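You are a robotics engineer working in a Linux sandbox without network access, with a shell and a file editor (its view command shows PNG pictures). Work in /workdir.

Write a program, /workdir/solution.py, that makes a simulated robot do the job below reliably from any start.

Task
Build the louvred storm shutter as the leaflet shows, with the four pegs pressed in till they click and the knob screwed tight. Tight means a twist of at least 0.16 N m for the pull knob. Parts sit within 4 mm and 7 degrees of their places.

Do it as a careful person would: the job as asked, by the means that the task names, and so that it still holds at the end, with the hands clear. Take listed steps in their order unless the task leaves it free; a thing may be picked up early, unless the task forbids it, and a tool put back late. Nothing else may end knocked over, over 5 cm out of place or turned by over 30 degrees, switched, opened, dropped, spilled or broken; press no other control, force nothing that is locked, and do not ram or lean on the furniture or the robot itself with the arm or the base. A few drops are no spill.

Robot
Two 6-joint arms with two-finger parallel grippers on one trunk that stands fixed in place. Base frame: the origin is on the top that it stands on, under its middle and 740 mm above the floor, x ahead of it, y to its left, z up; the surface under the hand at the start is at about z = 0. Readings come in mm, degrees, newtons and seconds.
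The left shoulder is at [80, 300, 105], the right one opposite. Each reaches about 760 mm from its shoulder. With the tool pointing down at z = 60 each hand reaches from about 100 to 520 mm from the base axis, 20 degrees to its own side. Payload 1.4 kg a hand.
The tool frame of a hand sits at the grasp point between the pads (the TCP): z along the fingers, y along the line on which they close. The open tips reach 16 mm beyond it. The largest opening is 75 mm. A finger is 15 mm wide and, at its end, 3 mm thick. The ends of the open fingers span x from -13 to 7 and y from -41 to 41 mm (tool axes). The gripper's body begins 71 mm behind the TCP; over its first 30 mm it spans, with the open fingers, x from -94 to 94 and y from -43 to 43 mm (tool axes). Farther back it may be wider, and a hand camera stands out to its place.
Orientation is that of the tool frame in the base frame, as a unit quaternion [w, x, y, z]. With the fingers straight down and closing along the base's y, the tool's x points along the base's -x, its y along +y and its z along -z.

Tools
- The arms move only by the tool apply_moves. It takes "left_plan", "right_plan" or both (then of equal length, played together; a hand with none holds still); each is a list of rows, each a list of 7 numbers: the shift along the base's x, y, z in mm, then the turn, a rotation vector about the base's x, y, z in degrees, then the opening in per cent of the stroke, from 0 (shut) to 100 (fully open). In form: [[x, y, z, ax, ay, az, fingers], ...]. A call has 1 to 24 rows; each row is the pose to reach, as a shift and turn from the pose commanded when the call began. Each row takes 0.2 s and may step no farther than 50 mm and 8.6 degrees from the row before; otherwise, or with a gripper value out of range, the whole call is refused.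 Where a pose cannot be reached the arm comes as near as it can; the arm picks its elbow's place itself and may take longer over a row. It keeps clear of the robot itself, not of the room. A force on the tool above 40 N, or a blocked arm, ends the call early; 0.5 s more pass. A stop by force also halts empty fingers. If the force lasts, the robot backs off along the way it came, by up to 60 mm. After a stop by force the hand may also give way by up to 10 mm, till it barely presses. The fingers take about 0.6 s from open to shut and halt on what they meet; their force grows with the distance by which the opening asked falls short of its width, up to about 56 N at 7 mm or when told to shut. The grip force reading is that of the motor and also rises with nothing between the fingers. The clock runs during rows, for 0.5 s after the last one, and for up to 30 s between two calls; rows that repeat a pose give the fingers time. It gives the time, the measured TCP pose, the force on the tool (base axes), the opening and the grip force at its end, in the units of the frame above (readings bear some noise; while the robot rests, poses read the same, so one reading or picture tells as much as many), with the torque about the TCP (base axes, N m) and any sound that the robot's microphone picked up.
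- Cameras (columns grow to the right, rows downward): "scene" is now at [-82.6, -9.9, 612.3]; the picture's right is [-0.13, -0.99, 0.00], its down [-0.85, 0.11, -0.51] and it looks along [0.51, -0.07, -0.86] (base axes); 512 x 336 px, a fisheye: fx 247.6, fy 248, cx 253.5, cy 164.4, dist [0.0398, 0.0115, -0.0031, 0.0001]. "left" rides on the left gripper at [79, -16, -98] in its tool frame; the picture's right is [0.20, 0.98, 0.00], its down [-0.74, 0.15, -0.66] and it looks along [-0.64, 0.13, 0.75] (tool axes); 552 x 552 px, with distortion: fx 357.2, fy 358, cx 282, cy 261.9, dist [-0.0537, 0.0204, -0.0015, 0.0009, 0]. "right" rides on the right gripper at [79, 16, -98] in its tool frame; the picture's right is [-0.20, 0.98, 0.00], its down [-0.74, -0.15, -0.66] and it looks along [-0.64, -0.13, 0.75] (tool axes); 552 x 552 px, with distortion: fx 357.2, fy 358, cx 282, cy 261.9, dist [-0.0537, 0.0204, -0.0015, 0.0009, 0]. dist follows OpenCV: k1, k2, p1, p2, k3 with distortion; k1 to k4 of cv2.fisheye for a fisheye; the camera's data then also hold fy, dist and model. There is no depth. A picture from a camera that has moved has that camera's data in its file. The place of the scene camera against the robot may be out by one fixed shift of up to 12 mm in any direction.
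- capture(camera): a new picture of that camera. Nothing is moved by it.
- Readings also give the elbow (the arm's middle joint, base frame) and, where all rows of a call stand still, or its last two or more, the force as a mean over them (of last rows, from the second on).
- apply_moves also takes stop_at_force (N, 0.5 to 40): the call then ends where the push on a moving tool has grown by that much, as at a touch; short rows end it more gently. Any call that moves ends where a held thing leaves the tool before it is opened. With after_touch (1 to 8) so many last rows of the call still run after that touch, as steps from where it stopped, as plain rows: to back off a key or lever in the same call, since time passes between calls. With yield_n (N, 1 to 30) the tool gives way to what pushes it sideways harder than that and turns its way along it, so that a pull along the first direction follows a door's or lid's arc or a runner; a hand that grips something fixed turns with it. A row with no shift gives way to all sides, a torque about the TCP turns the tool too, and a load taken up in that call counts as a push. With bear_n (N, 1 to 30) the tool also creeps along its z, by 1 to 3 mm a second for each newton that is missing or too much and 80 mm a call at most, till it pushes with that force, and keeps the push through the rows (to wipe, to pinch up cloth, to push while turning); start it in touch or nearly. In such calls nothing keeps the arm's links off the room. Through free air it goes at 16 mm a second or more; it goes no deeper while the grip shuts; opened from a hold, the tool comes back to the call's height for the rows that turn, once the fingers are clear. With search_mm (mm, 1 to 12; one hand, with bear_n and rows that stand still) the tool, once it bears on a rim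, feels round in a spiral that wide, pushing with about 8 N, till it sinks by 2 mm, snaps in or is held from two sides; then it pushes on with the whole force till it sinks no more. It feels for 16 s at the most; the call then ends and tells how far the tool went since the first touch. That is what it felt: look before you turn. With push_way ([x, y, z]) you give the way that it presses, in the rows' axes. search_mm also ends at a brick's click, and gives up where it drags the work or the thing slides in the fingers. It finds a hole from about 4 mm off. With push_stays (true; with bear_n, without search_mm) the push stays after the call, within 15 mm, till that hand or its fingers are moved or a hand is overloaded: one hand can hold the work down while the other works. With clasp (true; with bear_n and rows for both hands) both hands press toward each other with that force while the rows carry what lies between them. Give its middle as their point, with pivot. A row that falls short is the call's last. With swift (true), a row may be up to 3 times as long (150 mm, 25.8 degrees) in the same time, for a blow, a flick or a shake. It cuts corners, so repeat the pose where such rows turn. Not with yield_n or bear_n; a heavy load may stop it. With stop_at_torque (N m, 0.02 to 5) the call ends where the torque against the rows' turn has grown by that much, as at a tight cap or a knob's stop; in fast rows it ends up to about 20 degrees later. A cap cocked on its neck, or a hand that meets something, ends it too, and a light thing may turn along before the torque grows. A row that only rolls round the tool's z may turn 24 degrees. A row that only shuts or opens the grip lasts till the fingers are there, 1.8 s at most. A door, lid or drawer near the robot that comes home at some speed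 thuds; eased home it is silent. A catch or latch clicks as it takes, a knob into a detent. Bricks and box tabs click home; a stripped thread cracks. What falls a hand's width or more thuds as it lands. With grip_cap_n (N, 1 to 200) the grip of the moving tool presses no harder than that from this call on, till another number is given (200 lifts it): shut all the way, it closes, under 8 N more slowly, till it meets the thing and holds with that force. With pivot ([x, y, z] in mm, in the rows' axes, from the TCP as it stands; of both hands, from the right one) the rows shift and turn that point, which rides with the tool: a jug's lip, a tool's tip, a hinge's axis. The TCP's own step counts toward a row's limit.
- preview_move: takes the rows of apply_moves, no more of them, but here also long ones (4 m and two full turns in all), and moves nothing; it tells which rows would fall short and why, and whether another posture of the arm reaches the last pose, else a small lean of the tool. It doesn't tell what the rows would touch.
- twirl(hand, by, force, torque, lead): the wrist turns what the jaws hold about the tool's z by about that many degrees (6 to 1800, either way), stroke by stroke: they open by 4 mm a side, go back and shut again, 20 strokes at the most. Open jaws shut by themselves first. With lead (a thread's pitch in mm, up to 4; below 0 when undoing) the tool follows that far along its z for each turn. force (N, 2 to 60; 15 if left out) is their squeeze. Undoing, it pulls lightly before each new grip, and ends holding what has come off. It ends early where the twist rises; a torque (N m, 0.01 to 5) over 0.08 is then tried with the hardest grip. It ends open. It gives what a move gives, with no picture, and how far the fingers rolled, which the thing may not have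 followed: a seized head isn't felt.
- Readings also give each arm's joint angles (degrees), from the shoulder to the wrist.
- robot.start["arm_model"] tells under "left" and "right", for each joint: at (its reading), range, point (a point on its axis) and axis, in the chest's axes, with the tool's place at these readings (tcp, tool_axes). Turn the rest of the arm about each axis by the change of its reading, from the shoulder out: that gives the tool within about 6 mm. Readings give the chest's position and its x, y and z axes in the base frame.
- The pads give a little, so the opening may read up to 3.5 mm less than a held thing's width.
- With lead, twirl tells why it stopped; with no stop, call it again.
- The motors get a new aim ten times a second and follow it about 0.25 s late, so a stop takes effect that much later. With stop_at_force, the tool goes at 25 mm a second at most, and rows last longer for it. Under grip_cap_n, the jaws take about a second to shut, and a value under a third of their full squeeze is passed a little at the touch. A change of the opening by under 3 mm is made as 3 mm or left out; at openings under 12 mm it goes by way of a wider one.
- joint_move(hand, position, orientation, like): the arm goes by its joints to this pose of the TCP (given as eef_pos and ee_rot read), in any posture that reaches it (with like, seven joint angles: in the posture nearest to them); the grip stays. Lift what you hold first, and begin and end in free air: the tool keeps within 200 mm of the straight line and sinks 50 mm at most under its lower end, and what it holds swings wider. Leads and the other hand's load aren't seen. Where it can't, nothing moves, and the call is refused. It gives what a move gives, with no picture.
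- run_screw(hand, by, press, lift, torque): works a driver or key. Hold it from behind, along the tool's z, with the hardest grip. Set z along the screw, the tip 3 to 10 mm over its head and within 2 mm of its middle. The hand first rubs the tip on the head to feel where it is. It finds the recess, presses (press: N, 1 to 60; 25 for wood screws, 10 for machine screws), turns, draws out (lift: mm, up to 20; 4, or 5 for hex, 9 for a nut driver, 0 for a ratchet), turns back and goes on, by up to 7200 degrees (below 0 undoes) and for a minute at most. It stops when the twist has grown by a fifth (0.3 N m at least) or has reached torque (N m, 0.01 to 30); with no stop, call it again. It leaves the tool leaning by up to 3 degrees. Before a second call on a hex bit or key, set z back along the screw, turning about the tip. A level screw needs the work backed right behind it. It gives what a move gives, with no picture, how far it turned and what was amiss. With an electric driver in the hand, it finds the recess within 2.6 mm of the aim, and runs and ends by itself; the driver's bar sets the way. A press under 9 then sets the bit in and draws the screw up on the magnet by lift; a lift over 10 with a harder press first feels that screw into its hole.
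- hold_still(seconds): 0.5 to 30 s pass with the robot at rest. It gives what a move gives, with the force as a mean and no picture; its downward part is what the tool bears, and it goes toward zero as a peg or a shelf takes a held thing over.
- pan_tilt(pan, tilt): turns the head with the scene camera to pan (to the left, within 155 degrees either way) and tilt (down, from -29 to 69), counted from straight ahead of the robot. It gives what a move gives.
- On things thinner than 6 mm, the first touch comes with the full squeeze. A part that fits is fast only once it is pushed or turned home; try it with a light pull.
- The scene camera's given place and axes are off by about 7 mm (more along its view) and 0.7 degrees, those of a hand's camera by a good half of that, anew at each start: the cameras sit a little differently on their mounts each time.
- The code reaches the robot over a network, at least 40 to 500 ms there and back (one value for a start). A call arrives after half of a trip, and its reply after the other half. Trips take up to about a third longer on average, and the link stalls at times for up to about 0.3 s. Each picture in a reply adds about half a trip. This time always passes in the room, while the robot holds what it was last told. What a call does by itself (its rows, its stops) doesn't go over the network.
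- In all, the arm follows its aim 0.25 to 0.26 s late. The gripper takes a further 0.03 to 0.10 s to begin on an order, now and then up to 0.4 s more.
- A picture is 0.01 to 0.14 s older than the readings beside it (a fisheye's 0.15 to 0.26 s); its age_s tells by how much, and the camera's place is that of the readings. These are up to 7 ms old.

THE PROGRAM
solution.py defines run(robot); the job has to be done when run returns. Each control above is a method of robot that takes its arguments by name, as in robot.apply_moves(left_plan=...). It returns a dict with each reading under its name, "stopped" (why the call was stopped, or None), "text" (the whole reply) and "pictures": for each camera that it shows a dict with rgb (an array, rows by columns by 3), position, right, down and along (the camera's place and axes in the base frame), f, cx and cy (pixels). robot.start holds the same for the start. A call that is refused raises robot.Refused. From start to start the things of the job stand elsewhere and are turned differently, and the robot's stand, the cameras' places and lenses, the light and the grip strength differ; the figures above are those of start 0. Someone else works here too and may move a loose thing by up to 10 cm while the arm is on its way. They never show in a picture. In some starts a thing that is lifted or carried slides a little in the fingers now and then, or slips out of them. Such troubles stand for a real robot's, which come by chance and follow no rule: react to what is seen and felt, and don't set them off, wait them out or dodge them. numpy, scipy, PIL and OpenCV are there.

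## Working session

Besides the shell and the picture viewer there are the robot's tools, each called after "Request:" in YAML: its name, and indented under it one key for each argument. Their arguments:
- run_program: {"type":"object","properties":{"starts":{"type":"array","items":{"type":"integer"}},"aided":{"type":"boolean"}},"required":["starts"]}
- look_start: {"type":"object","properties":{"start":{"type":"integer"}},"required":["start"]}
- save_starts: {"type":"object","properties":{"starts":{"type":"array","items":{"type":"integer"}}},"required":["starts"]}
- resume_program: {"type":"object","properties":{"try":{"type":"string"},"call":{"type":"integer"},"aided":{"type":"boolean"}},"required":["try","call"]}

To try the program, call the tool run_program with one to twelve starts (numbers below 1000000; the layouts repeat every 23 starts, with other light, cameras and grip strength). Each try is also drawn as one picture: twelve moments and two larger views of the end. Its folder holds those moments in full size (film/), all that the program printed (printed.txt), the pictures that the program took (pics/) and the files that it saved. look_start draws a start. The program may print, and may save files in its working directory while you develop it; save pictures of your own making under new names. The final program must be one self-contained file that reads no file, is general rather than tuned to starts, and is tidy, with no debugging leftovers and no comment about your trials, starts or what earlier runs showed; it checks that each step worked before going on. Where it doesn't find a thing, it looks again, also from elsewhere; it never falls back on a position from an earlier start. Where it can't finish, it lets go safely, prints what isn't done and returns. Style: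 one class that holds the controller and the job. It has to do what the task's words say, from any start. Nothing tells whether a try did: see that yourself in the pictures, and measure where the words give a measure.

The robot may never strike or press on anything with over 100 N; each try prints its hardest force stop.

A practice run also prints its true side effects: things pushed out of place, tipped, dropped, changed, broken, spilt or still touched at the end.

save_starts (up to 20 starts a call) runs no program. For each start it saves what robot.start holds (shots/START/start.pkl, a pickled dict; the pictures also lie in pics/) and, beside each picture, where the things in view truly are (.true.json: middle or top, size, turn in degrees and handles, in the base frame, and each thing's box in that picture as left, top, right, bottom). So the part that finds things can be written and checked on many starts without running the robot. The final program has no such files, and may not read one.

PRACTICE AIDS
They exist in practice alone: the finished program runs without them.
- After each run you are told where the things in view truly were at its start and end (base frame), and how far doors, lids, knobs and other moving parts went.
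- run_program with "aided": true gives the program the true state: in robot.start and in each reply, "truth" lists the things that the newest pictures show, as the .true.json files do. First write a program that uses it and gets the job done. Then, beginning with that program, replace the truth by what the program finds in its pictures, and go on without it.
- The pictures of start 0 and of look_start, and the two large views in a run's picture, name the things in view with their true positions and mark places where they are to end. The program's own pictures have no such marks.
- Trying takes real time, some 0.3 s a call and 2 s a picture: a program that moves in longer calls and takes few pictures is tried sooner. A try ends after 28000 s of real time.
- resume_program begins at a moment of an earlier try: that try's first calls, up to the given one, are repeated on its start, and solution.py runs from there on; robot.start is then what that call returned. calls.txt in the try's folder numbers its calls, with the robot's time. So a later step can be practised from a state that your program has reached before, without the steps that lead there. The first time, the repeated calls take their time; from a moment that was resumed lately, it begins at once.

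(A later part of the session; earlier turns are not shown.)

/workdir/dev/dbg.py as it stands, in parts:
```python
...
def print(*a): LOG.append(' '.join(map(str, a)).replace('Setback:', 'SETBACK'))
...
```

Request:
run_program:
  starts: [118,119,131,133,134,135,136,137,138,139,140,141]
  aided: false

```text
start 118: the program ran to its end; ended at 1848 s after 1773 calls; force stops 0; side effects: none; picture: runs/053_start118/film.png
truly, at the start (base frame, mm): louvre slat middle [350.0, 198.0, 29.0], turned -84.0 degrees; louvre slat middle [353.0, 167.0, 29.0], turned -84.0 degrees; louvre slat middle [357.0, 136.0, 29.0], turned -84.0 degrees; louvre slat middle [360.0, 105.0, 29.0], turned -84.0 degrees; louvre slat middle [364.0, 74.0, 29.0], turned -84.0 degrees; louvre slat middle [367.0, 44.0, 29.0], turned -84.0 degrees; louvre slat middle [371.0, 13.0, 29.0], turned -84.0 degrees; cover strip middle [520.0, -281.0, 6.0], turned -82.0 degrees; cover strip middle [361.0, -545.0, 20.0], turned -1.0 degrees; shutter peg middle [84.0, -520.0, 8.0], turned 175.0 degrees; shutter peg middle [110.0, -451.0, 8.0], turned -53.0 degrees; shutter peg middle [58.0, -653.0, 8.0], turned -26.0 degrees; pull knob middle [433.0, -683.0, 14.0], turned 72.0 degrees; shutter frame middle [313.0, -260.0, 30.0], turned -90.0 degrees; slat holder middle [360.0, 105.0, 11.0], turned -84.0 degrees; bead rest middle [361.0, -518.0, 7.0], turned -91.0 degrees
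truly, at the end (base frame, mm): louvre slat middle [312.0, -361.0, 23.0], turned -91.0 degrees; louvre slat middle [313.0, -327.0, 23.0], turned -91.0 degrees; louvre slat middle [312.0, -293.0, 23.0], turned -91.0 degrees; louvre slat middle [314.0, -259.0, 23.0], turned -91.0 degrees; louvre slat middle [313.0, -225.0, 23.0], turned -91.0 degrees; louvre slat middle [312.0, -191.0, 23.0], turned -91.0 degrees; louvre slat middle [314.0, -157.0, 23.0], turned -91.0 degrees; cover strip middle [402.0, -260.0, 48.0], turned -91.0 degrees; cover strip middle [225.0, -258.0, 48.0], turned 89.0 degrees; pull knob middle [314.0, -101.0, 64.0], turned 76.0 degrees
Setback: the right arm was stopped: stopped in row 9 (right hand): the held thing left the tool; the commanded pose is now the measured one.
The shutter is built.

start 119: the program ran to its end; ended at 1603 s after 1354 calls; force stops 0; side effects: none; picture: runs/053_start119/film.png
truly, at the start (base frame, mm): louvre slat middle [269.0, 191.0, 29.0], turned -74.0 degrees; louvre slat middle [278.0, 161.0, 29.0], turned -74.0 degrees; louvre slat middle [287.0, 132.0, 29.0], turned -74.0 degrees; louvre slat middle [296.0, 102.0, 29.0], turned -74.0 degrees; louvre slat middle [304.0, 72.0, 29.0], turned -74.0 degrees; louvre slat middle [313.0, 43.0, 29.0], turned -74.0 degrees; louvre slat middle [322.0, 13.0, 29.0], turned -74.0 degrees; cover strip middle [188.0, -491.0, 16.0], turned -5.0 degrees; cover strip middle [338.0, -562.0, 20.0], turned 0.0 degrees; shutter peg middle [412.0, -743.0, 8.0], turned -43.0 degrees; shutter peg middle [558.0, -669.0, 8.0], turned 18.0 degrees; shutter peg middle [470.0, -500.0, 8.0], turned -168.0 degrees; shutter peg middle [154.0, -558.0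, 8.0], turned 150.0 degrees; pull knob middle [555.0, -426.0, 14.0], turned -77.0 degrees; peg block middle [293.0, -645.0, 11.0], turned -90.0 degrees; bead rest middle [338.0, -535.0, 7.0], turned -90.0 degrees
truly, at the end (base frame, mm): louvre slat middle [314.0, -361.0, 23.0], turned -90.0 degrees; louvre slat middle [314.0, -327.0, 23.0], turned -90.0 degrees; louvre slat middle [315.0, -293.0, 23.0], turned -90.0 degrees; louvre slat middle [313.0, -259.0, 23.0], turned -90.0 degrees; louvre slat middle [314.0, -225.0, 23.0], turned -90.0 degrees; louvre slat middle [315.0, -191.0, 23.0], turned -90.0 degrees; louvre slat middle [314.0, -157.0, 23.0], turned -90.0 degrees; cover strip middle [403.0, -259.0, 48.0], turned 90.0 degrees; cover strip middle [225.0, -259.0, 48.0], turned 90.0 degrees; shutter peg middle [225.0, -396.0, 48.0], turned 158.0 degrees; pull knob middle [313.0, -100.0, 64.0], turned -140.0 degrees
The shutter is built.

start 131: the program ran to its end; ended at 1982 s after 1151 calls; force stops 0; side effects: none; picture: runs/053_start131/film.png
truly, at the start (base frame, mm): louvre slat middle [369.0, 521.0, 29.0], turned -114.0 degrees; louvre slat middle [356.0, 492.0, 29.0], turned -114.0 degrees; louvre slat middle [344.0, 464.0, 29.0], turned -114.0 degrees; louvre slat middle [331.0, 436.0, 29.0], turned -114.0 degrees; louvre slat middle [318.0, 407.0, 29.0], turned -114.0 degrees; louvre slat middle [306.0, 379.0, 29.0], turned -114.0 degrees; louvre slat middle [293.0, 351.0, 29.0], turned -114.0 degrees; cover strip middle [286.0, -169.0, 20.0], turned -3.0 degrees; cover strip middle [283.0, -223.0, 20.0], turned -3.0 degrees; shutter peg middle [261.0, -411.0, 8.0], turned 129.0 degrees; shutter peg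 middle [495.0, -276.0, 8.0], turned -51.0 degrees; shutter peg middle [432.0, -320.0, 8.0], turned -15.0 degrees; shutter peg middle [468.0, -95.0, 8.0], turned 154.0 degrees; pull knob middle [487.0, -390.0, 14.0], turned 19.0 degrees; peg block middle [293.0, -295.0, 11.0], turned -90.0 degrees; bead rest middle [285.0, -196.0, 7.0], turned -93.0 degrees
truly, at the end (base frame, mm): louvre slat middle [313.0, -12.0, 23.0], turned -90.0 degrees; louvre slat middle [313.0, 22.0, 23.0], turned -90.0 degrees; louvre slat middle [313.0, 56.0, 23.0], turned -90.0 degrees; louvre slat middle [313.0, 90.0, 23.0], turned -90.0 degrees; louvre slat middle [315.0, 124.0, 23.0], turned -90.0 degrees; louvre slat middle [314.0, 158.0, 23.0], turned -90.0 degrees; louvre slat middle [315.0, 192.0, 23.0], turned -90.0 degrees; cover strip middle [224.0, 89.0, 48.0], turned 90.0 degrees; cover strip middle [403.0, 90.0, 48.0], turned 90.0 degrees; shutter peg middle [402.0, 226.0, 48.0], turned -107.0 degrees; shutter peg middle [224.0, 226.0, 48.0], turned -29.0 degrees; pull knob middle [313.0, 249.0, 64.0], turned -25.0 degrees
The shutter is built.

start 133: the program ran to its end; ended at 1596 s after 1279 calls; force stops 0; side effects: none; picture: runs/053_start133/film.png
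truly, at the start (base frame, mm): louvre slat middle [215.0, 189.0, 29.0], turned -90.0 degrees; louvre slat middle [215.0, 158.0, 29.0], turned -90.0 degrees; louvre slat middle [215.0, 127.0, 29.0], turned -90.0 degrees; louvre slat middle [215.0, 96.0, 29.0], turned -90.0 degrees; louvre slat middle [215.0, 65.0, 29.0], turned -90.0 degrees; louvre slat middle [215.0, 34.0, 29.0], turned -90.0 degrees; louvre slat middle [215.0, 3.0, 29.0], turned -90.0 degrees; cover strip middle [320.0, -477.0, 14.0], turned 179.0 degrees; cover strip middle [590.0, -597.0, 6.0], turned 84.0 degrees; shutter peg middle [184.0, -574.0, 8.0], turned 123.0 degrees; shutter peg middle [484.0, -425.0, 8.0], turned 58.0 degrees; pull knob middle [51.0, -536.0, 14.0], turned 81.0 degrees; shutter frame middle [313.0, -260.0, 30.0], turned -90.0 degrees; bead rest middle [360.0, -536.0, 7.0], turned -85.0 degrees; slat holder middle [215.0, 96.0, 11.0], turned -90.0 degrees; leaflet middle [691.0, -208.0, 133.0], turned -89.0 degrees
truly, at the end (base frame, mm): louvre slat middle [312.0, -361.0, 23.0], turned -90.0 degrees; louvre slat middle [313.0, -328.0, 23.0], turned -90.0 degrees; louvre slat middle [313.0, -294.0, 23.0], turned -90.0 degrees; louvre slat middle [314.0, -259.0, 23.0], turned -90.0 degrees; louvre slat middle [313.0, -225.0, 23.0], turned -90.0 degrees; louvre slat middle [314.0, -192.0, 23.0], turned -90.0 degrees; louvre slat middle [313.0, -158.0, 23.0], turned -90.0 degrees; cover strip middle [402.0, -260.0, 48.0], turned -90.0 degrees; cover strip middle [225.0, -260.0, 48.0], turned -90.0 degrees; shutter peg middle [402.0, -124.0, 48.0], turned 145.0 degrees; shutter peg middle [224.0, -124.0, 48.0], turned 128.0 degrees; shutter peg middle [224.0,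 -396.0, 48.0], turned 118.0 degrees; shutter peg middle [402.0, -396.0, 48.0], turned -128.0 degrees; pull knob middle [313.0, -101.0, 64.0], turned 73.0 degrees
Setback: something is in the way of the right hand.
The shutter is built.

start 134: the program ran to its end; ended at 1918 s after 2193 calls; force stops 0; side effects: none; picture: runs/053_start134/film.png
truly, at the start (base frame, mm): louvre slat middle [159.0, 156.0, 29.0], turned -78.0 degrees; louvre slat middle [166.0, 125.0, 29.0], turned -78.0 degrees; louvre slat middle [172.0, 95.0, 29.0], turned -78.0 degrees; louvre slat middle [178.0, 65.0, 29.0], turned -78.0 degrees; louvre slat middle [185.0, 34.0, 29.0], turned -78.0 degrees; louvre slat middle [191.0, 4.0, 29.0], turned -78.0 degrees; louvre slat middle [198.0, -26.0, 29.0], turned -78.0 degrees; cover strip middle [297.0, -502.0, 20.0], turned 173.0 degrees; cover strip middle [338.0, -562.0, 20.0], turned 0.0 degrees; shutter peg middle [150.0, -575.0, 8.0], turned -136.0 degrees; shutter peg middle [484.0, -629.0, 8.0], turned -73.0 degrees; pull knob middle [538.0, -596.0, 14.0], turned -79.0 degrees; peg block middle [293.0, -645.0, 11.0], turned -90.0 degrees; bead rest middle [338.0, -535.0, 7.0], turned -90.0 degrees; slat holder middle [178.0, 65.0, 11.0], turned -78.0 degrees; paint tin middle [738.0, 290.0, 53.0], turned -80.0 degrees
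truly, at the end (base frame, mm): louvre slat middle [313.0, -362.0, 23.0], turned 90.0 degrees; louvre slat middle [311.0, -328.0, 23.0], turned 90.0 degrees; louvre slat middle [311.0, -294.0, 23.0], turned 90.0 degrees; louvre slat middle [311.0, -260.0, 23.0], turned 90.0 degrees; louvre slat middle [313.0, -226.0, 23.0], turned -90.0 degrees; louvre slat middle [314.0, -192.0, 23.0], turned -90.0 degrees; louvre slat middle [313.0, -158.0, 23.0], turned -90.0 degrees; cover strip middle [224.0, -260.0, 48.0], turned -90.0 degrees; cover strip middle [401.0, -260.0, 48.0], turned 90.0 degrees; shutter peg middle [223.0, -124.0, 48.0], turned 59.0 degrees; shutter peg middle [223.0, -396.0, 48.0], turned 131.0 degrees; pull knob middle [313.0, -101.0, 64.0], turned 134.0 degrees
Setback: the right arm was stopped: stopped in row 9 (right hand): the held thing left the tool; the commanded pose is now the measured one.
Setback: the right arm was stopped: stopped in row 8 (right hand): the held thing left the tool; the commanded pose is now the measured one.
Setback: the right hand missed the cover strip.
Setback: the right arm was stopped: stopped in row 7 (right hand): the held thing left the tool; the commanded pose is now the measured one.
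The shutter is built.

start 135: the program ran to its end; ended at 2134 s after 1425 calls; force stops 0; side effects: none; picture: runs/053_start135/film.png
truly, at the start (base frame, mm): louvre slat middle [209.0, 464.0, 29.0], turned -67.0 degrees; louvre slat middle [221.0, 435.0, 29.0], turned -67.0 degrees; louvre slat middle [233.0, 407.0, 29.0], turned -67.0 degrees; louvre slat middle [245.0, 378.0, 29.0], turned -67.0 degrees; louvre slat middle [257.0, 349.0, 29.0], turned -67.0 degrees; louvre slat middle [269.0, 321.0, 29.0], turned -67.0 degrees; louvre slat middle [281.0, 292.0, 29.0], turned -67.0 degrees; cover strip middle [271.0, -211.0, 20.0], turned -3.0 degrees; cover strip middle [269.0, -265.0, 20.0], turned -3.0 degrees; shutter peg middle [610.0, -149.0, 8.0], turned -135.0 degrees; shutter peg middle [274.0, -417.0, 8.0], turned -62.0 degrees; shutter peg middle [145.0, -93.0, 8.0], turned -105.0 degrees; shutter peg middle [103.0, -433.0, 8.0], turned -162.0 degrees; peg block middle [293.0, -345.0, 11.0], turned -90.0 degrees; bead rest middle [270.0, -238.0, 7.0], turned -93.0 degrees; slat holder middle [245.0, 378.0, 11.0], turned -67.0 degrees
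truly, at the end (base frame, mm): louvre slat middle [313.0, -62.0, 23.0], turned -90.0 degrees; louvre slat middle [314.0, -28.0, 23.0], turned -90.0 degrees; louvre slat middle [312.0, 6.0, 23.0], turned -90.0 degrees; louvre slat middle [315.0, 40.0, 23.0], turned -90.0 degrees; louvre slat middle [314.0, 74.0, 23.0], turned -90.0 degrees; louvre slat middle [313.0, 108.0, 23.0], turned -90.0 degrees; louvre slat middle [313.0, 142.0, 23.0], turned -90.0 degrees; cover strip middle [402.0, 39.0, 48.0], turned 90.0 degrees; cover strip middle [224.0, 40.0, 48.0], turned 90.0 degrees; shutter peg middle [225.0, 176.0, 48.0], turned -90.0 degrees; shutter peg middle [403.0, 175.0, 48.0], turned -143.0 degrees; pull knob middle [314.0, 198.0, 64.0], turned 9.0 degrees
The shutter is built.

start 136: the program ran to its end; ended at 2062 s after 1670 calls; force stops 0; side effects: none; picture: runs/053_start136/film.png
truly, at the start (base frame, mm): louvre slat middle [256.0, 147.0, 29.0], turned -129.0 degrees; louvre slat middle [237.0, 123.0, 29.0], turned -129.0 degrees; louvre slat middle [217.0, 99.0, 29.0], turned -129.0 degrees; louvre slat middle [198.0, 75.0, 29.0], turned -129.0 degrees; louvre slat middle [178.0, 51.0, 29.0], turned -129.0 degrees; louvre slat middle [159.0, 27.0, 29.0], turned -129.0 degrees; louvre slat middle [139.0, 3.0, 29.0], turned -129.0 degrees; cover strip middle [433.0, -571.0, 20.0], turned -179.0 degrees; cover strip middle [236.0, -772.0, 6.0], turned -151.0 degrees; shutter peg middle [119.0, -571.0, 8.0], turned -125.0 degrees; shutter peg middle [446.0, -665.0, 8.0], turned -137.0 degrees; pull knob middle [538.0, -427.0, 14.0], turned -160.0 degrees; peg block middle [293.0, -645.0, 11.0], turned -90.0 degrees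; bead rest middle [338.0, -535.0, 7.0], turned -89.0 degrees; slat holder middle [198.0, 75.0, 11.0], turned -129.0 degrees; paint tin middle [738.0, 290.0, 53.0], turned -80.0 degrees
truly, at the end (base frame, mm): louvre slat middle [314.0, -361.0, 23.0], turned -90.0 degrees; louvre slat middle [312.0, -327.0, 23.0], turned -90.0 degrees; louvre slat middle [313.0, -293.0, 23.0], turned 90.0 degrees; louvre slat middle [313.0, -259.0, 23.0], turned 90.0 degrees; louvre slat middle [313.0, -225.0, 23.0], turned -90.0 degrees; louvre slat middle [314.0, -191.0, 23.0], turned 90.0 degrees; louvre slat middle [313.0, -157.0, 23.0], turned 90.0 degrees; cover strip middle [226.0, -260.0, 48.0], turned -89.0 degrees; cover strip middle [402.0, -260.0, 48.0], turned 90.0 degrees; shutter peg middle [225.0, -124.0, 48.0], turned 167.0 degrees; shutter peg middle [476.0, -582.0, 7.0], turned -164.0 degrees; shutter peg middle [402.0, -396.0, 48.0], turned -115.0 degrees; pull knob middle [538.0, -427.0, 14.0], turned -160.0 degrees
Setback: the right arm was stopped: stopped in row 8 (right hand): the held thing left the tool; the commanded pose is now the measured one.
Setback: the right arm was stopped: stopped in row 9 (right hand): the held thing left the tool; the commanded pose is now the measured one.
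Setback: the peg is not where it was.
Setback: something is in the way of the right hand.
Setback: something is in the way of the right hand.
Setback: the peg is not where it was.
Setback: something is in the way of the right hand.
Setback: something is in the way of the right hand.
Setback: something is in the way of the right hand.
Setback: the peg is not where it was.
Setback: something is in the way of the right hand.
Setback: something is in the way of the right hand.
Setback: something is in the way of the right hand.
Setback: something is in the way of the right hand.
Setback: the peg is not where it was.
Setback: the peg is not where it was.
Setback: something is in the way of the right hand.
Not done, as something is in the way of the right hand: peg 4, knob.

start 137: the program ran to its end; ended at 2054 s after 1622 calls; force stops 0; side effects: none; picture: runs/053_start137/film.png
truly, at the start (base frame, mm): louvre slat middle [347.0, 382.0, 29.0], turned -65.0 degrees; louvre slat middle [360.0, 354.0, 29.0], turned -65.0 degrees; louvre slat middle [373.0, 325.0, 29.0], turned -65.0 degrees; louvre slat middle [386.0, 297.0, 29.0], turned -65.0 degrees; louvre slat middle [399.0, 269.0, 29.0], turned -65.0 degrees; louvre slat middle [412.0, 241.0, 29.0], turned -65.0 degrees; louvre slat middle [425.0, 213.0, 29.0], turned -65.0 degrees; cover strip middle [298.0, -281.0, 18.0], turned 173.0 degrees; cover strip middle [338.0, -362.0, 20.0], turned 0.0 degrees; shutter peg middle [424.0, -569.0, 8.0], turned -175.0 degrees; shutter peg middle [555.0, -390.0, 8.0], turned -141.0 degrees; pull knob middle [614.0, -411.0, 14.0], turned -43.0 degrees; slat holder middle [386.0, 297.0, 11.0], turned -65.0 degrees; peg block middle [293.0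, -445.0, 11.0], turned -90.0 degrees; bead rest middle [338.0, -335.0, 7.0], turned -90.0 degrees; shutter frame middle [313.0, -60.0, 30.0], turned -90.0 degrees
truly, at the end (base frame, mm): louvre slat middle [313.0, -162.0, 23.0], turned -90.0 degrees; louvre slat middle [311.0, -128.0, 23.0], turned -90.0 degrees; louvre slat middle [311.0, -94.0, 23.0], turned -90.0 degrees; louvre slat middle [312.0, -60.0, 23.0], turned -90.0 degrees; louvre slat middle [311.0, -26.0, 23.0], turned -90.0 degrees; louvre slat middle [311.0, 8.0, 23.0], turned -90.0 degrees; louvre slat middle [311.0, 42.0, 23.0], turned -90.0 degrees; cover strip middle [223.0, -61.0, 48.0], turned -90.0 degrees; cover strip middle [401.0, -61.0, 48.0], turned 90.0 degrees; shutter peg middle [401.0, 76.0, 48.0], turned -116.0 degrees; shutter peg middle [223.0, 76.0, 48.0], turned -23.0 degrees; shutter peg middle [223.0, -197.0, 48.0], turned -57.0 degrees; pull knob middle [259.0, 203.0, 14.0], turned 24.0 degrees
Setback: the right hand missed the cover strip.
Setback: the left arm was stopped: stopped in row 10 (left hand): the held thing left the tool; the commanded pose is now the measured one.
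Setback: no hand can bring a knob to its seat.
Setback: no hand can bring a knob to its seat.
Setback: no hand can bring a knob to its seat.
Setback: no hand can bring a knob to its seat.
Setback: no hand can bring a knob to its seat.
Setback: no hand can bring a knob to its seat.
Setback: no hand can bring a knob to its seat.
Setback: no hand can bring a knob to its seat.
Setback: the left camera does not make out the knob in the hand.
Setback: the left camera does not make out the knob in the hand.
Setback: the left camera does not make out the knob in the hand.
Not done, as the left camera does not make out the knob in the hand: knob.

start 138: the program ran to its end; ended at 2480 s after 2072 calls; force stops 0; side effects: none; picture: runs/053_start138/film.png
truly, at the start (base frame, mm): louvre slat middle [305.0, 366.0, 29.0], turned -96.0 degrees; louvre slat middle [302.0, 335.0, 29.0], turned -96.0 degrees; louvre slat middle [299.0, 304.0, 29.0], turned -96.0 degrees; louvre slat middle [295.0, 273.0, 29.0], turned -96.0 degrees; louvre slat middle [292.0, 242.0, 29.0], turned -96.0 degrees; louvre slat middle [289.0, 211.0, 29.0], turned -96.0 degrees; louvre slat middle [286.0, 181.0, 29.0], turned -96.0 degrees; cover strip middle [295.0, -289.0, 20.0], turned 1.0 degrees; cover strip middle [296.0, -343.0, 20.0], turned 1.0 degrees; shutter peg middle [480.0, -382.0, 8.0], turned 97.0 degrees; shutter peg middle [29.0, -166.0, 8.0], turned -167.0 degrees; shutter peg middle [143.0, -530.0, 8.0], turned 126.0 degrees; shutter peg middle [502.0, -162.0, 8.0], turned 72.0 degrees; pull knob middle [543.0, -330.0, 14.0], turned -124.0 degrees; slat holder middle [295.0, 273.0, 11.0], turned -96.0 degrees; bead rest middle [295.0, -316.0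, 7.0], turned -89.0 degrees
truly, at the end (base frame, mm): louvre slat middle [315.0, -161.0, 23.0], turned -90.0 degrees; louvre slat middle [315.0, -127.0, 23.0], turned -90.0 degrees; louvre slat middle [315.0, -93.0, 23.0], turned -90.0 degrees; louvre slat middle [313.0, -59.0, 23.0], turned -90.0 degrees; louvre slat middle [314.0, -25.0, 23.0], turned -90.0 degrees; louvre slat middle [315.0, 9.0, 23.0], turned -90.0 degrees; louvre slat middle [314.0, 43.0, 23.0], turned -90.0 degrees; cover strip middle [403.0, -59.0, 48.0], turned 90.0 degrees; cover strip middle [225.0, -59.0, 48.0], turned 90.0 degrees; shutter peg middle [402.0, 77.0, 48.0], turned 95.0 degrees; shutter peg middle [224.0, 76.0, 49.0], turned -45.0 degrees; pull knob middle [313.0, 99.0, 64.0], turned 155.0 degrees
Setback: the right arm was stopped: out of reach.
Setback: the peg has not clicked.
The shutter is built.

start 139: the program ran to its end; ended at 2168 s after 2080 calls; force stops 1, the hardest at 40 N; side effects: none; picture: runs/053_start139/film.png
truly, at the start (base frame, mm): louvre slat middle [252.0, 67.0, 29.0], turned -124.0 degrees; louvre slat middle [235.0, 41.0, 29.0], turned -124.0 degrees; louvre slat middle [218.0, 15.0, 29.0], turned -124.0 degrees; louvre slat middle [200.0, -10.0, 29.0], turned -124.0 degrees; louvre slat middle [183.0, -36.0, 29.0], turned -124.0 degrees; louvre slat middle [166.0, -62.0, 29.0], turned -124.0 degrees; louvre slat middle [148.0, -87.0, 29.0], turned -124.0 degrees; cover strip middle [320.0, -596.0, 20.0], turned -1.0 degrees; cover strip middle [320.0, -650.0, 20.0], turned -1.0 degrees; shutter peg middle [126.0, -512.0, 8.0], turned 44.0 degrees; shutter peg middle [673.0, -615.0, 8.0], turned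 -38.0 degrees; pull knob middle [407.0, -836.0, 14.0], turned -120.0 degrees; shutter frame middle [313.0, -360.0, 30.0], turned -90.0 degrees; leaflet middle [631.0, -238.0, 133.0], turned -85.0 degrees; paint tin middle [738.0, 190.0, 53.0], turned -80.0 degrees; bead rest middle [320.0, -623.0, 7.0], turned -91.0 degrees
truly, at the end (base frame, mm): louvre slat middle [313.0, -461.0, 23.0], turned -90.0 degrees; louvre slat middle [314.0, -427.0, 23.0], turned -90.0 degrees; louvre slat middle [314.0, -393.0, 23.0], turned 90.0 degrees; louvre slat middle [314.0, -359.0, 23.0], turned 90.0 degrees; louvre slat middle [314.0, -325.0, 23.0], turned 90.0 degrees; louvre slat middle [314.0, -291.0, 23.0], turned 90.0 degrees; louvre slat middle [313.0, -257.0, 23.0], turned 90.0 degrees; cover strip middle [402.0, -359.0, 48.0], turned -90.0 degrees; cover strip middle [225.0, -359.0, 48.0], turned -90.0 degrees; shutter peg middle [403.0, -223.0, 48.0], turned 113.0 degrees; pull knob middle [314.0, -200.0, 64.0], turned -2.0 degrees
Setback: the right arm was stopped: stopped in row 7 (right hand): the held thing left the tool; the commanded pose is now the measured one.
Setback: the right arm was stopped: stopped in row 3 (right hand): the force on the tool passed its limit at 40 N (the readings are from after the stop); the commanded pose is now the measured one.
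Setback: the knob is not where it was.
The shutter is built.

start 140: the program ran to its end; ended at 1835 s after 1418 calls; force stops 1, the hardest at 40 N; side effects: none; picture: runs/053_start140/film.png
truly, at the start (base frame, mm): louvre slat middle [342.0, 171.0, 29.0], turned -89.0 degrees; louvre slat middle [343.0, 140.0, 29.0], turned -89.0 degrees; louvre slat middle [344.0, 109.0, 29.0], turned -89.0 degrees; louvre slat middle [344.0, 78.0, 29.0], turned -89.0 degrees; louvre slat middle [345.0, 47.0, 29.0], turned -89.0 degrees; louvre slat middle [346.0, 16.0, 29.0], turned -89.0 degrees; louvre slat middle [347.0, -15.0, 29.0], turned -89.0 degrees; cover strip middle [225.0, -487.0, 19.0], turned 4.0 degrees; cover strip middle [372.0, -541.0, 20.0], turned 3.0 degrees; shutter peg middle [318.0, -773.0, 8.0], turned 139.0 degrees; shutter peg middle [494.0, -449.0, 8.0], turned 87.0 degrees; shutter peg middle [75.0, -593.0, 8.0], turned -169.0 degrees; pull knob middle [494.0, -327.0, 14.0], turned 3.0 degrees; shutter frame middle [313.0, -260.0, 30.0], turned -90.0 degrees; slat holder middle [344.0, 78.0, 11.0], turned -89.0 degrees; bead rest middle [338.0, -535.0, 7.0], turned -90.0 degrees
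truly, at the end (base frame, mm): louvre slat middle [313.0, -361.0, 23.0], turned -90.0 degrees; louvre slat middle [314.0, -327.0, 23.0], turned -90.0 degrees; louvre slat middle [313.0, -293.0, 23.0], turned -90.0 degrees; louvre slat middle [314.0, -259.0, 23.0], turned -90.0 degrees; louvre slat middle [315.0, -225.0, 23.0], turned -90.0 degrees; louvre slat middle [313.0, -191.0, 23.0], turned -90.0 degrees; louvre slat middle [314.0, -157.0, 23.0], turned -90.0 degrees; cover strip middle [403.0, -260.0, 48.0], turned 90.0 degrees; cover strip middle [225.0, -259.0, 48.0], turned 90.0 degrees; shutter peg middle [403.0, -396.0, 49.0], turned -167.0 degrees; shutter peg middle [225.0, -396.0, 48.0], turned 100.0 degrees; pull knob middle [314.0, -101.0, 64.0], turned -169.0 degrees
Setback: the cover strip is not where it was.
Setback: the right arm was stopped: stopped in row 3 (right hand): the force on the tool passed its limit at 40 N (the readings are from after the stop); the commanded pose is now the measured one.
Setback: the right hand missed the peg.
The shutter is built.

start 141: the program ran to its end; ended at 1856 s after 1898 calls; force stops 0; side effects: none; picture: runs/053_start141/film.png
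truly, at the start (base frame, mm): louvre slat middle [350.0, 198.0, 29.0], turned -84.0 degrees; louvre slat middle [353.0, 167.0, 29.0], turned -84.0 degrees; louvre slat middle [357.0, 136.0, 29.0], turned -84.0 degrees; louvre slat middle [360.0, 105.0, 29.0], turned -84.0 degrees; louvre slat middle [364.0, 74.0, 29.0], turned -84.0 degrees; louvre slat middle [367.0, 44.0, 29.0], turned -84.0 degrees; louvre slat middle [371.0, 13.0, 29.0], turned -84.0 degrees; cover strip middle [520.0, -281.0, 6.0], turned -82.0 degrees; cover strip middle [361.0, -545.0, 20.0], turned -1.0 degrees; shutter peg middle [84.0, -520.0, 8.0], turned 175.0 degrees; shutter peg middle [110.0, -451.0, 8.0], turned -53.0 degrees; shutter peg middle [58.0, -653.0, 8.0], turned -26.0 degrees; pull knob middle [433.0, -683.0, 14.0], turned 72.0 degrees; shutter frame middle [313.0, -260.0, 30.0], turned -90.0 degrees; slat holder middle [360.0, 105.0, 11.0], turned -84.0 degrees; bead rest middle [361.0, -518.0, 7.0], turned -91.0 degrees
truly, at the end (base frame, mm): louvre slat middle [315.0, -362.0, 23.0], turned -90.0 degrees; louvre slat middle [315.0, -328.0, 23.0], turned -90.0 degrees; louvre slat middle [314.0, -294.0, 23.0], turned -90.0 degrees; louvre slat middle [315.0, -260.0, 23.0], turned -90.0 degrees; louvre slat middle [313.0, -226.0, 23.0], turned -90.0 degrees; louvre slat middle [313.0, -192.0, 23.0], turned -90.0 degrees; louvre slat middle [313.0, -158.0, 23.0], turned -90.0 degrees; cover strip middle [402.0, -259.0, 48.0], turned -90.0 degrees; cover strip middle [225.0, -260.0, 48.0], turned 90.0 degrees; shutter peg middle [403.0, -124.0, 48.0], turned -94.0 degrees; pull knob middle [314.0, -101.0, 64.0], turned 77.0 degrees
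The shutter is built.
```

View /workdir/runs/053_start136/film.png

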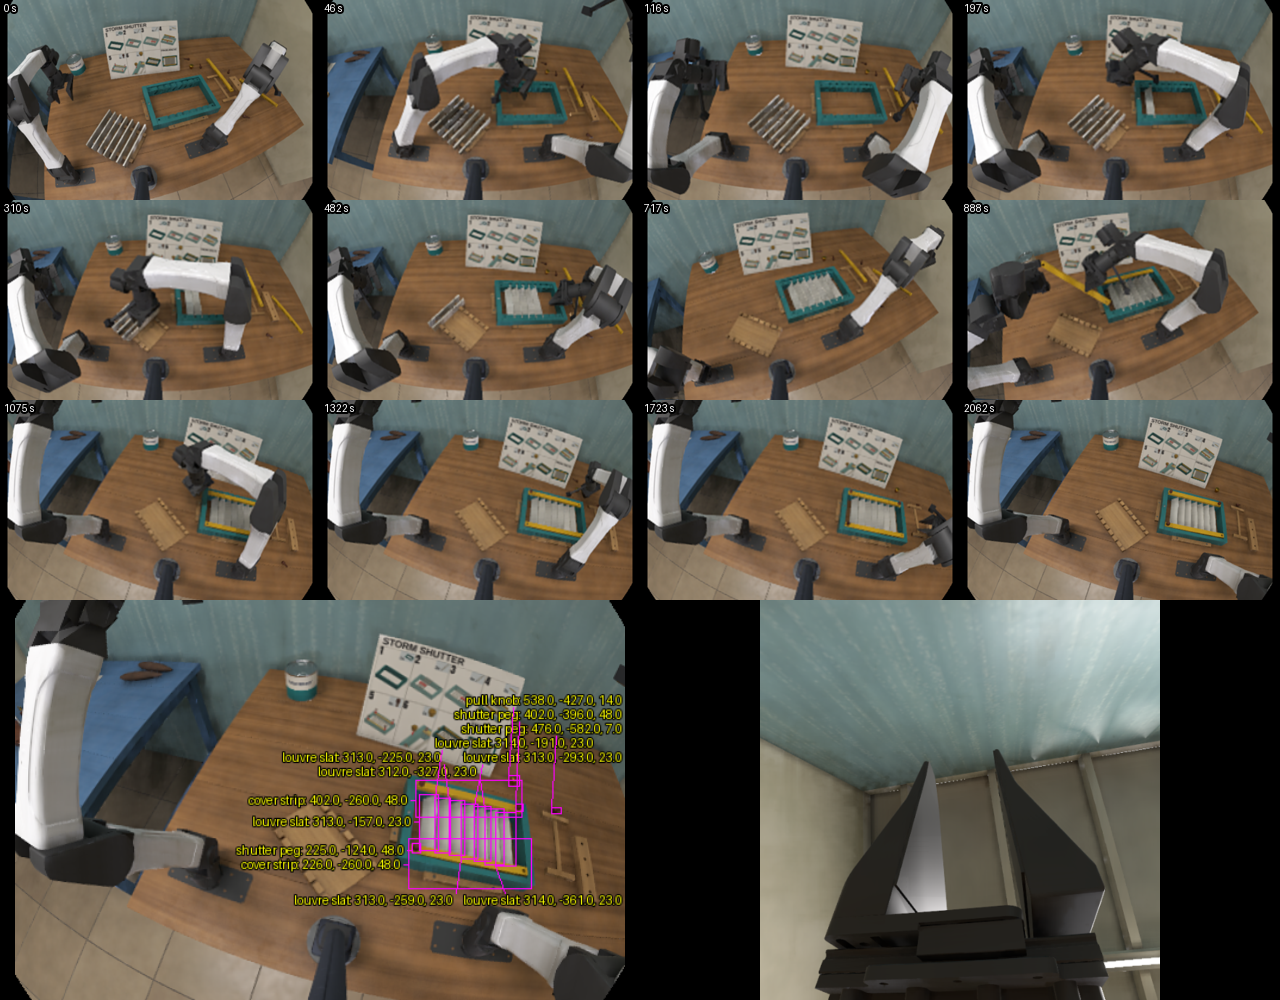

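View /workdir/runs/053_start137/film.png

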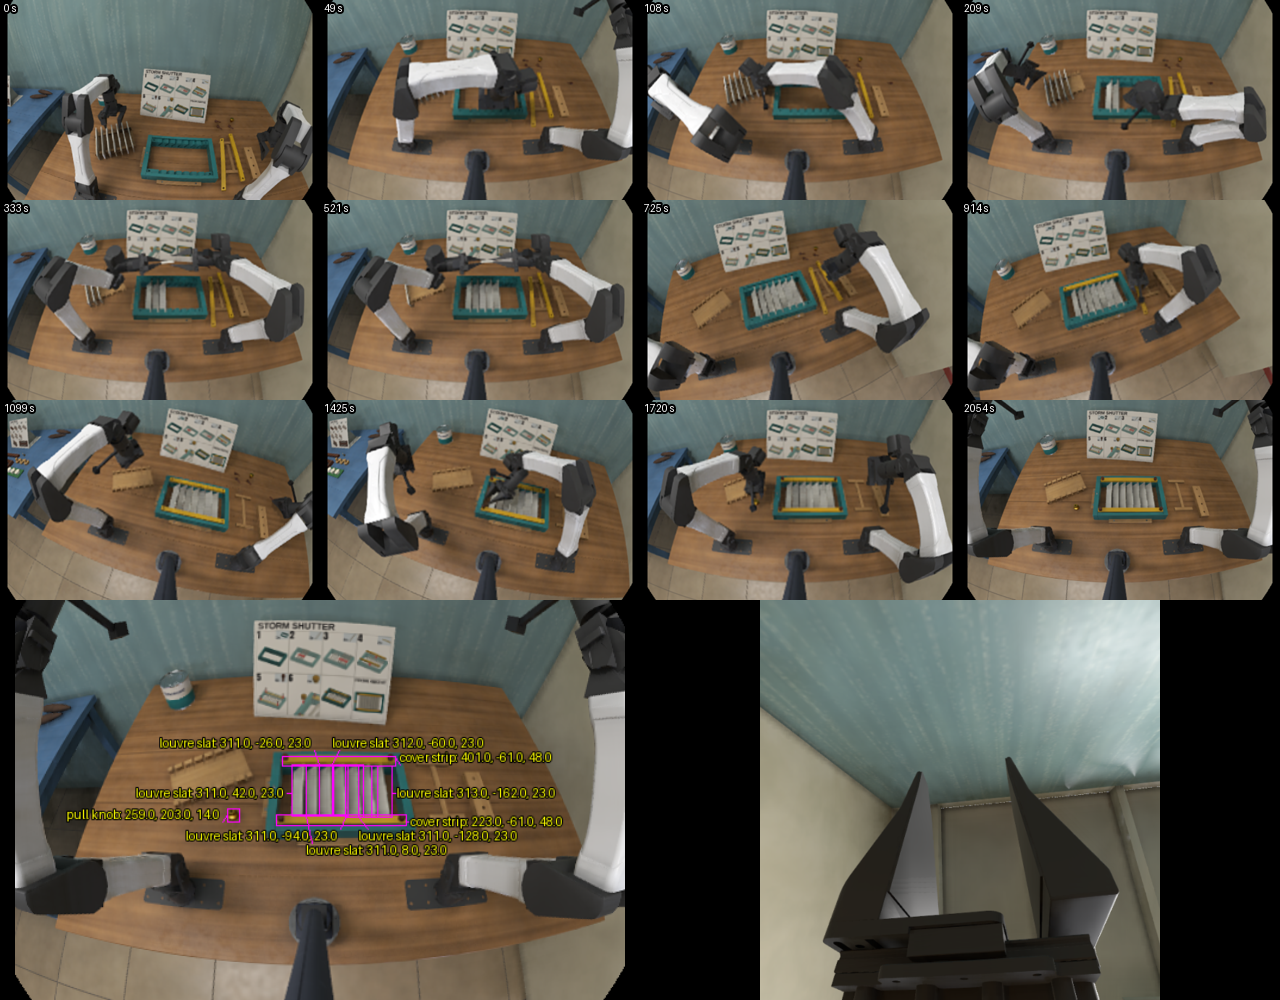

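```bash
cd /workdir/runs/053_start136; ls; ls pics | wc -l; ls pics | tail -20; tail -30 calls.txt | cut -c1-200
```

```text
calls.txt
film
film.png
pics
printed.txt
solution.py
440
897_right.json
897_right.png
900_right.json
900_right.png
905_right.json
905_right.png
906_right.json
906_right.png
917_right.json
917_right.png
922_right.json
922_right.png
970_right.json
970_right.png
972_right.json
972_right.png
977_right.json
977_right.png
980_right.json
980_right.png
1641 2025.1 s preview_move
1642 2025.4 s preview_move
1643 2025.7 s preview_move
1644 2026.0 s preview_move
1645 2026.3 s preview_move
1646 2026.6 s preview_move
1647 2026.9 s preview_move
1648 2027.2 s preview_move
1649 2027.7 s preview_move
1650 2032.0 s apply_moves
1651 2032.4 s capture
1652 2034.3 s apply_moves
1653 2034.5 s capture
1654 2037.0 s apply_moves
1655 2038.6 s apply_moves
1656 2039.9 s apply_moves
1657 2041.2 s apply_moves
1658 2042.5 s apply_moves
1659 2044.1 s apply_moves
1660 2045.3 s apply_moves
1661 2046.5 s apply_moves
1662 2047.7 s apply_moves
1663 2048.8 s apply_moves
1664 2050.0 s apply_moves
1665 2053.0 s apply_moves
1666 2053.3 s preview_move
1667 2054.5 s apply_moves
1668 2054.8 s preview_move
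1669 2060.4 s apply_moves
1670 2061.4 s apply_moves
```

```bash
cd /workdir/dev; cat > ps.py <<'EOF'
import sys,glob,os,cv2,numpy as np
run,lo,hi=sys.argv[1],int(sys.argv[2]),int(sys.argv[3]); cols=int(sys.argv[4]); sc=float(sys.argv[5]); step=int(sys.argv[6]) if len(sys.argv)>6 else 1
fs=sorted(glob.glob(f'/workdir/runs/{run}/pics/*.png'),key=lambda f:int(os.path.basename(f).split('_')[0]))
fs=[f for f in fs if lo<=int(os.path.basename(f).split('_')[0])<=hi][::step]
ims=[]
for f in fs:
    im=cv2.imread(f)
    if 'scene' in f: im=cv2.copyMakeBorder(im,108,108,20,20,0)
    else: im=im[::-1,::-1].copy()
    im=cv2.resize(im,None,fx=sc,fy=sc,interpolation=cv2.INTER_AREA); cv2.putText(im,os.path.basename(f)[:-4],(4,18),0,.6,(0,255,255),2); ims.append(im)
while len(ims)%cols: ims.append(0*ims[0])
cv2.imwrite('/workdir/v/a.png',np.vstack([np.hstack(ims[i:i+cols]) for i in range(0,len(ims),cols)])); print(len(fs))
EOF
ls ../runs/053_start136/pics/*.png | xargs -n1 basename | sort -n | tail -60 | tr '\n' ' '; echo;  ls ../runs/053_start137/pics/*.png | xargs -n1 basename | sort -n | tail -60 | tr '\n' ' '; python ps.py 053_start136 1480 1700 4 0.6
```

```text
980_right.png 1053_right.png 1055_right.png 1065_right.png 1093_right.png 1097_right.png 1119_right.png 1121_right.png 1130_right.png 1157_right.png 1160_right.png 1161_right.png 1162_right.png 1167_right.png 1179_right.png 1182_right.png 1201_right.png 1202_right.png 1213_right.png 1216_right.png 1255_right.png 1260_right.png 1303_right.png 1305_right.png 1310_right.png 1313_right.png 1351_right.png 1353_right.png 1359_right.png 1362_right.png 1396_right.png 1398_right.png 1405_right.png 1408_right.png 1439_right.png 1443_right.png 1446_right.png 1475_right.png 1477_right.png 1482_right.png 1485_right.png 1519_right.png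 1521_right.png 1527_right.png 1530_right.png 1572_right.png 1574_right.png 1581_right.png 1584_right.png 1607_right.png 1609_right.png 1615_right.png 1618_right.png 1651_right.png 1655_right.png 1658_right.png 1698_right.png 1703_right.png 1718_right.png 1720_right.png 
1129_right.png 1130_right.png 1134_right.png 1146_right.png 1149_right.png 1175_left.png 1176_left.png 1190_left.png 1196_right.png 1233_right.png 1235_right.png 1243_right.png 1279_right.png 1283_right.png 1307_right.png 1309_right.png 1315_right.png 1359_right.png 1361_right.png 1362_right.png 1363_right.png 1370_right.png 1376_right.png 1381_right.png 1384_right.png 1427_right.png 1428_right.png 1443_right.png 1451_scene.png 1466_right.png 1468_right.png 1479_right.png 1505_right.png 1509_right.png 1523_left.png 1525_left.png 1531_left.png 1539_left.png 1545_left.png 1555_left.png 1559_left.png 1569_left.png 1575_left.png 1585_left.png 1590_left.png 1599_left.png 1604_left.png 1613_left.png 1617_left.png 1628_left.png 1632_left.png 1641_left.png 1644_left.png 1654_left.png 1657_left.png 1659_left.png 1663_left.png 1667_left.png 1671_left.png 1674_left.png 18
```

View /workdir/v/a.png

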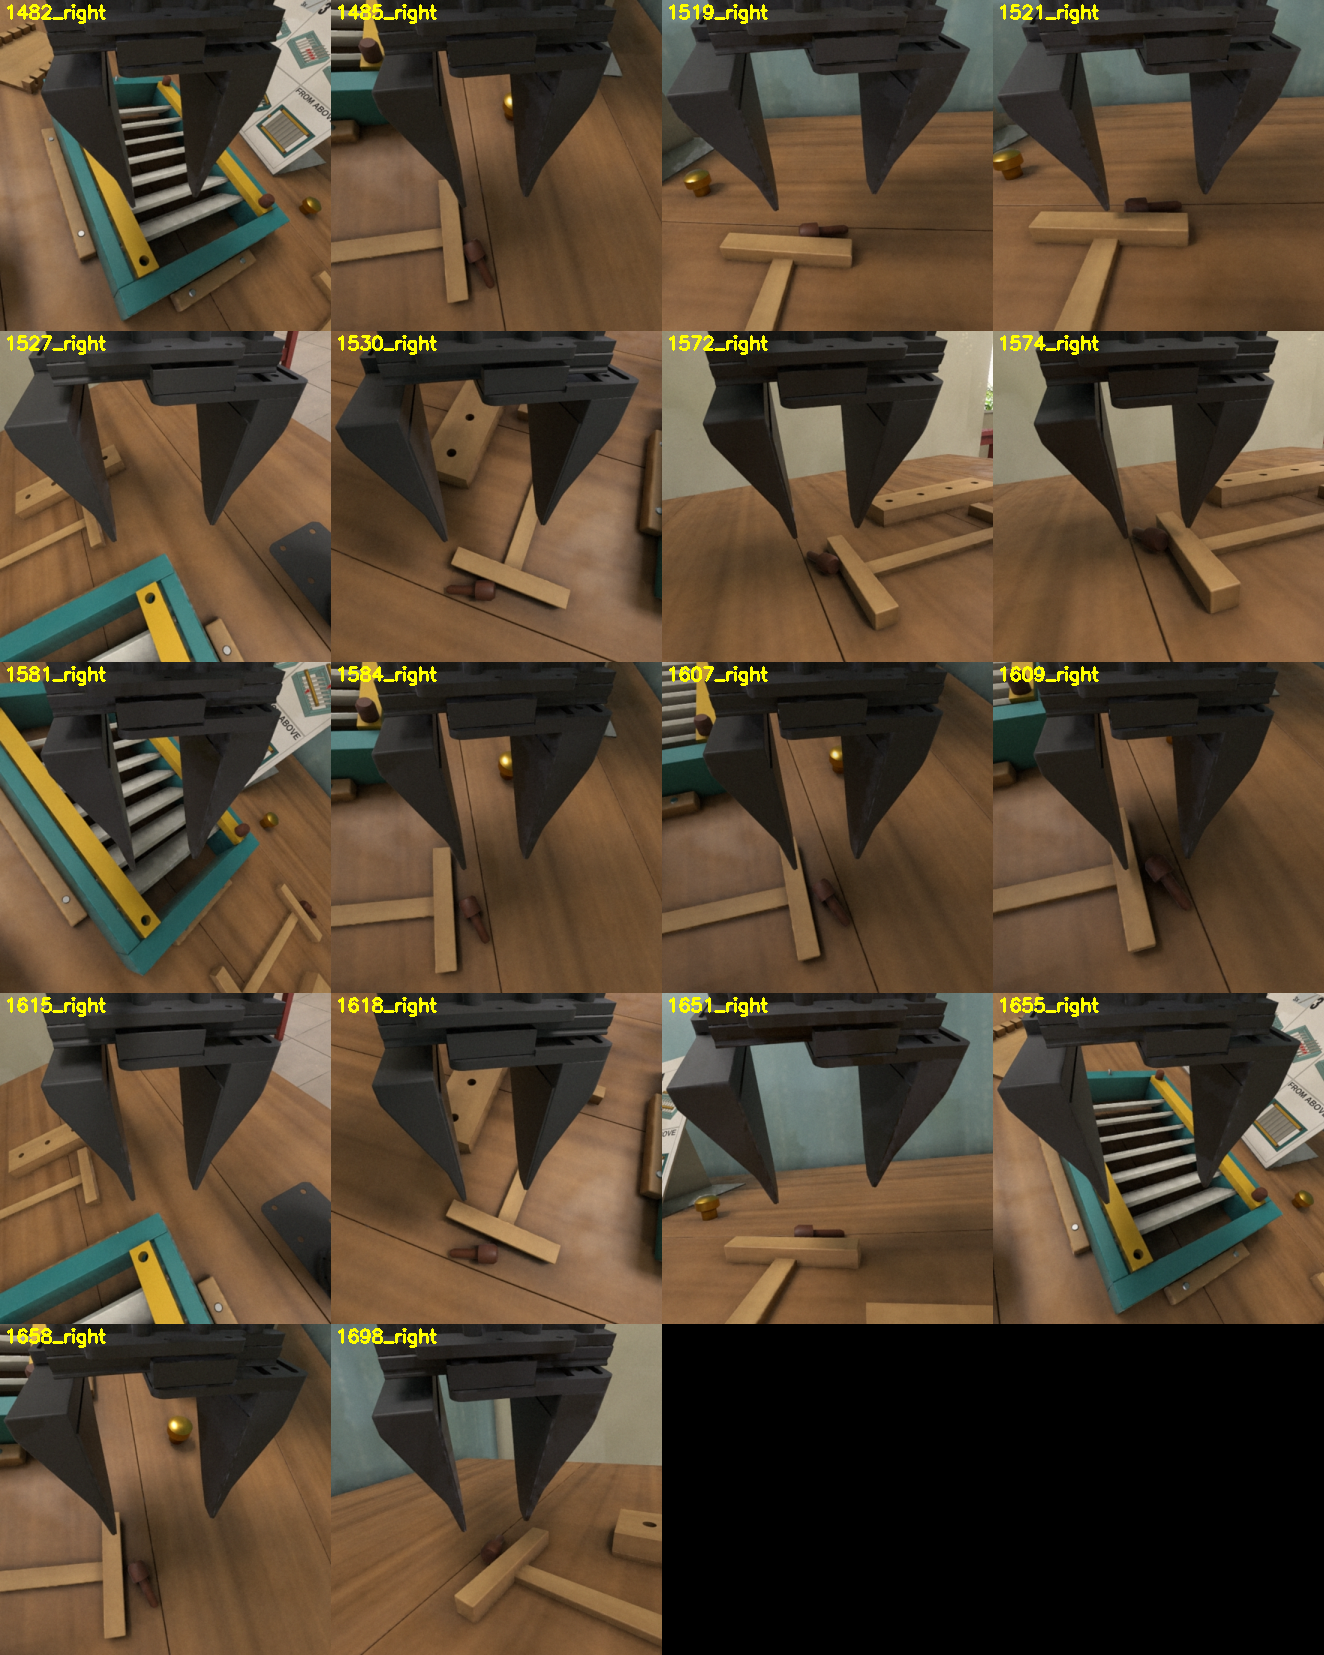

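```bash
cd /workdir/dev; python ps.py 053_start137 1500 1700 5 0.55
```

```text
28
```

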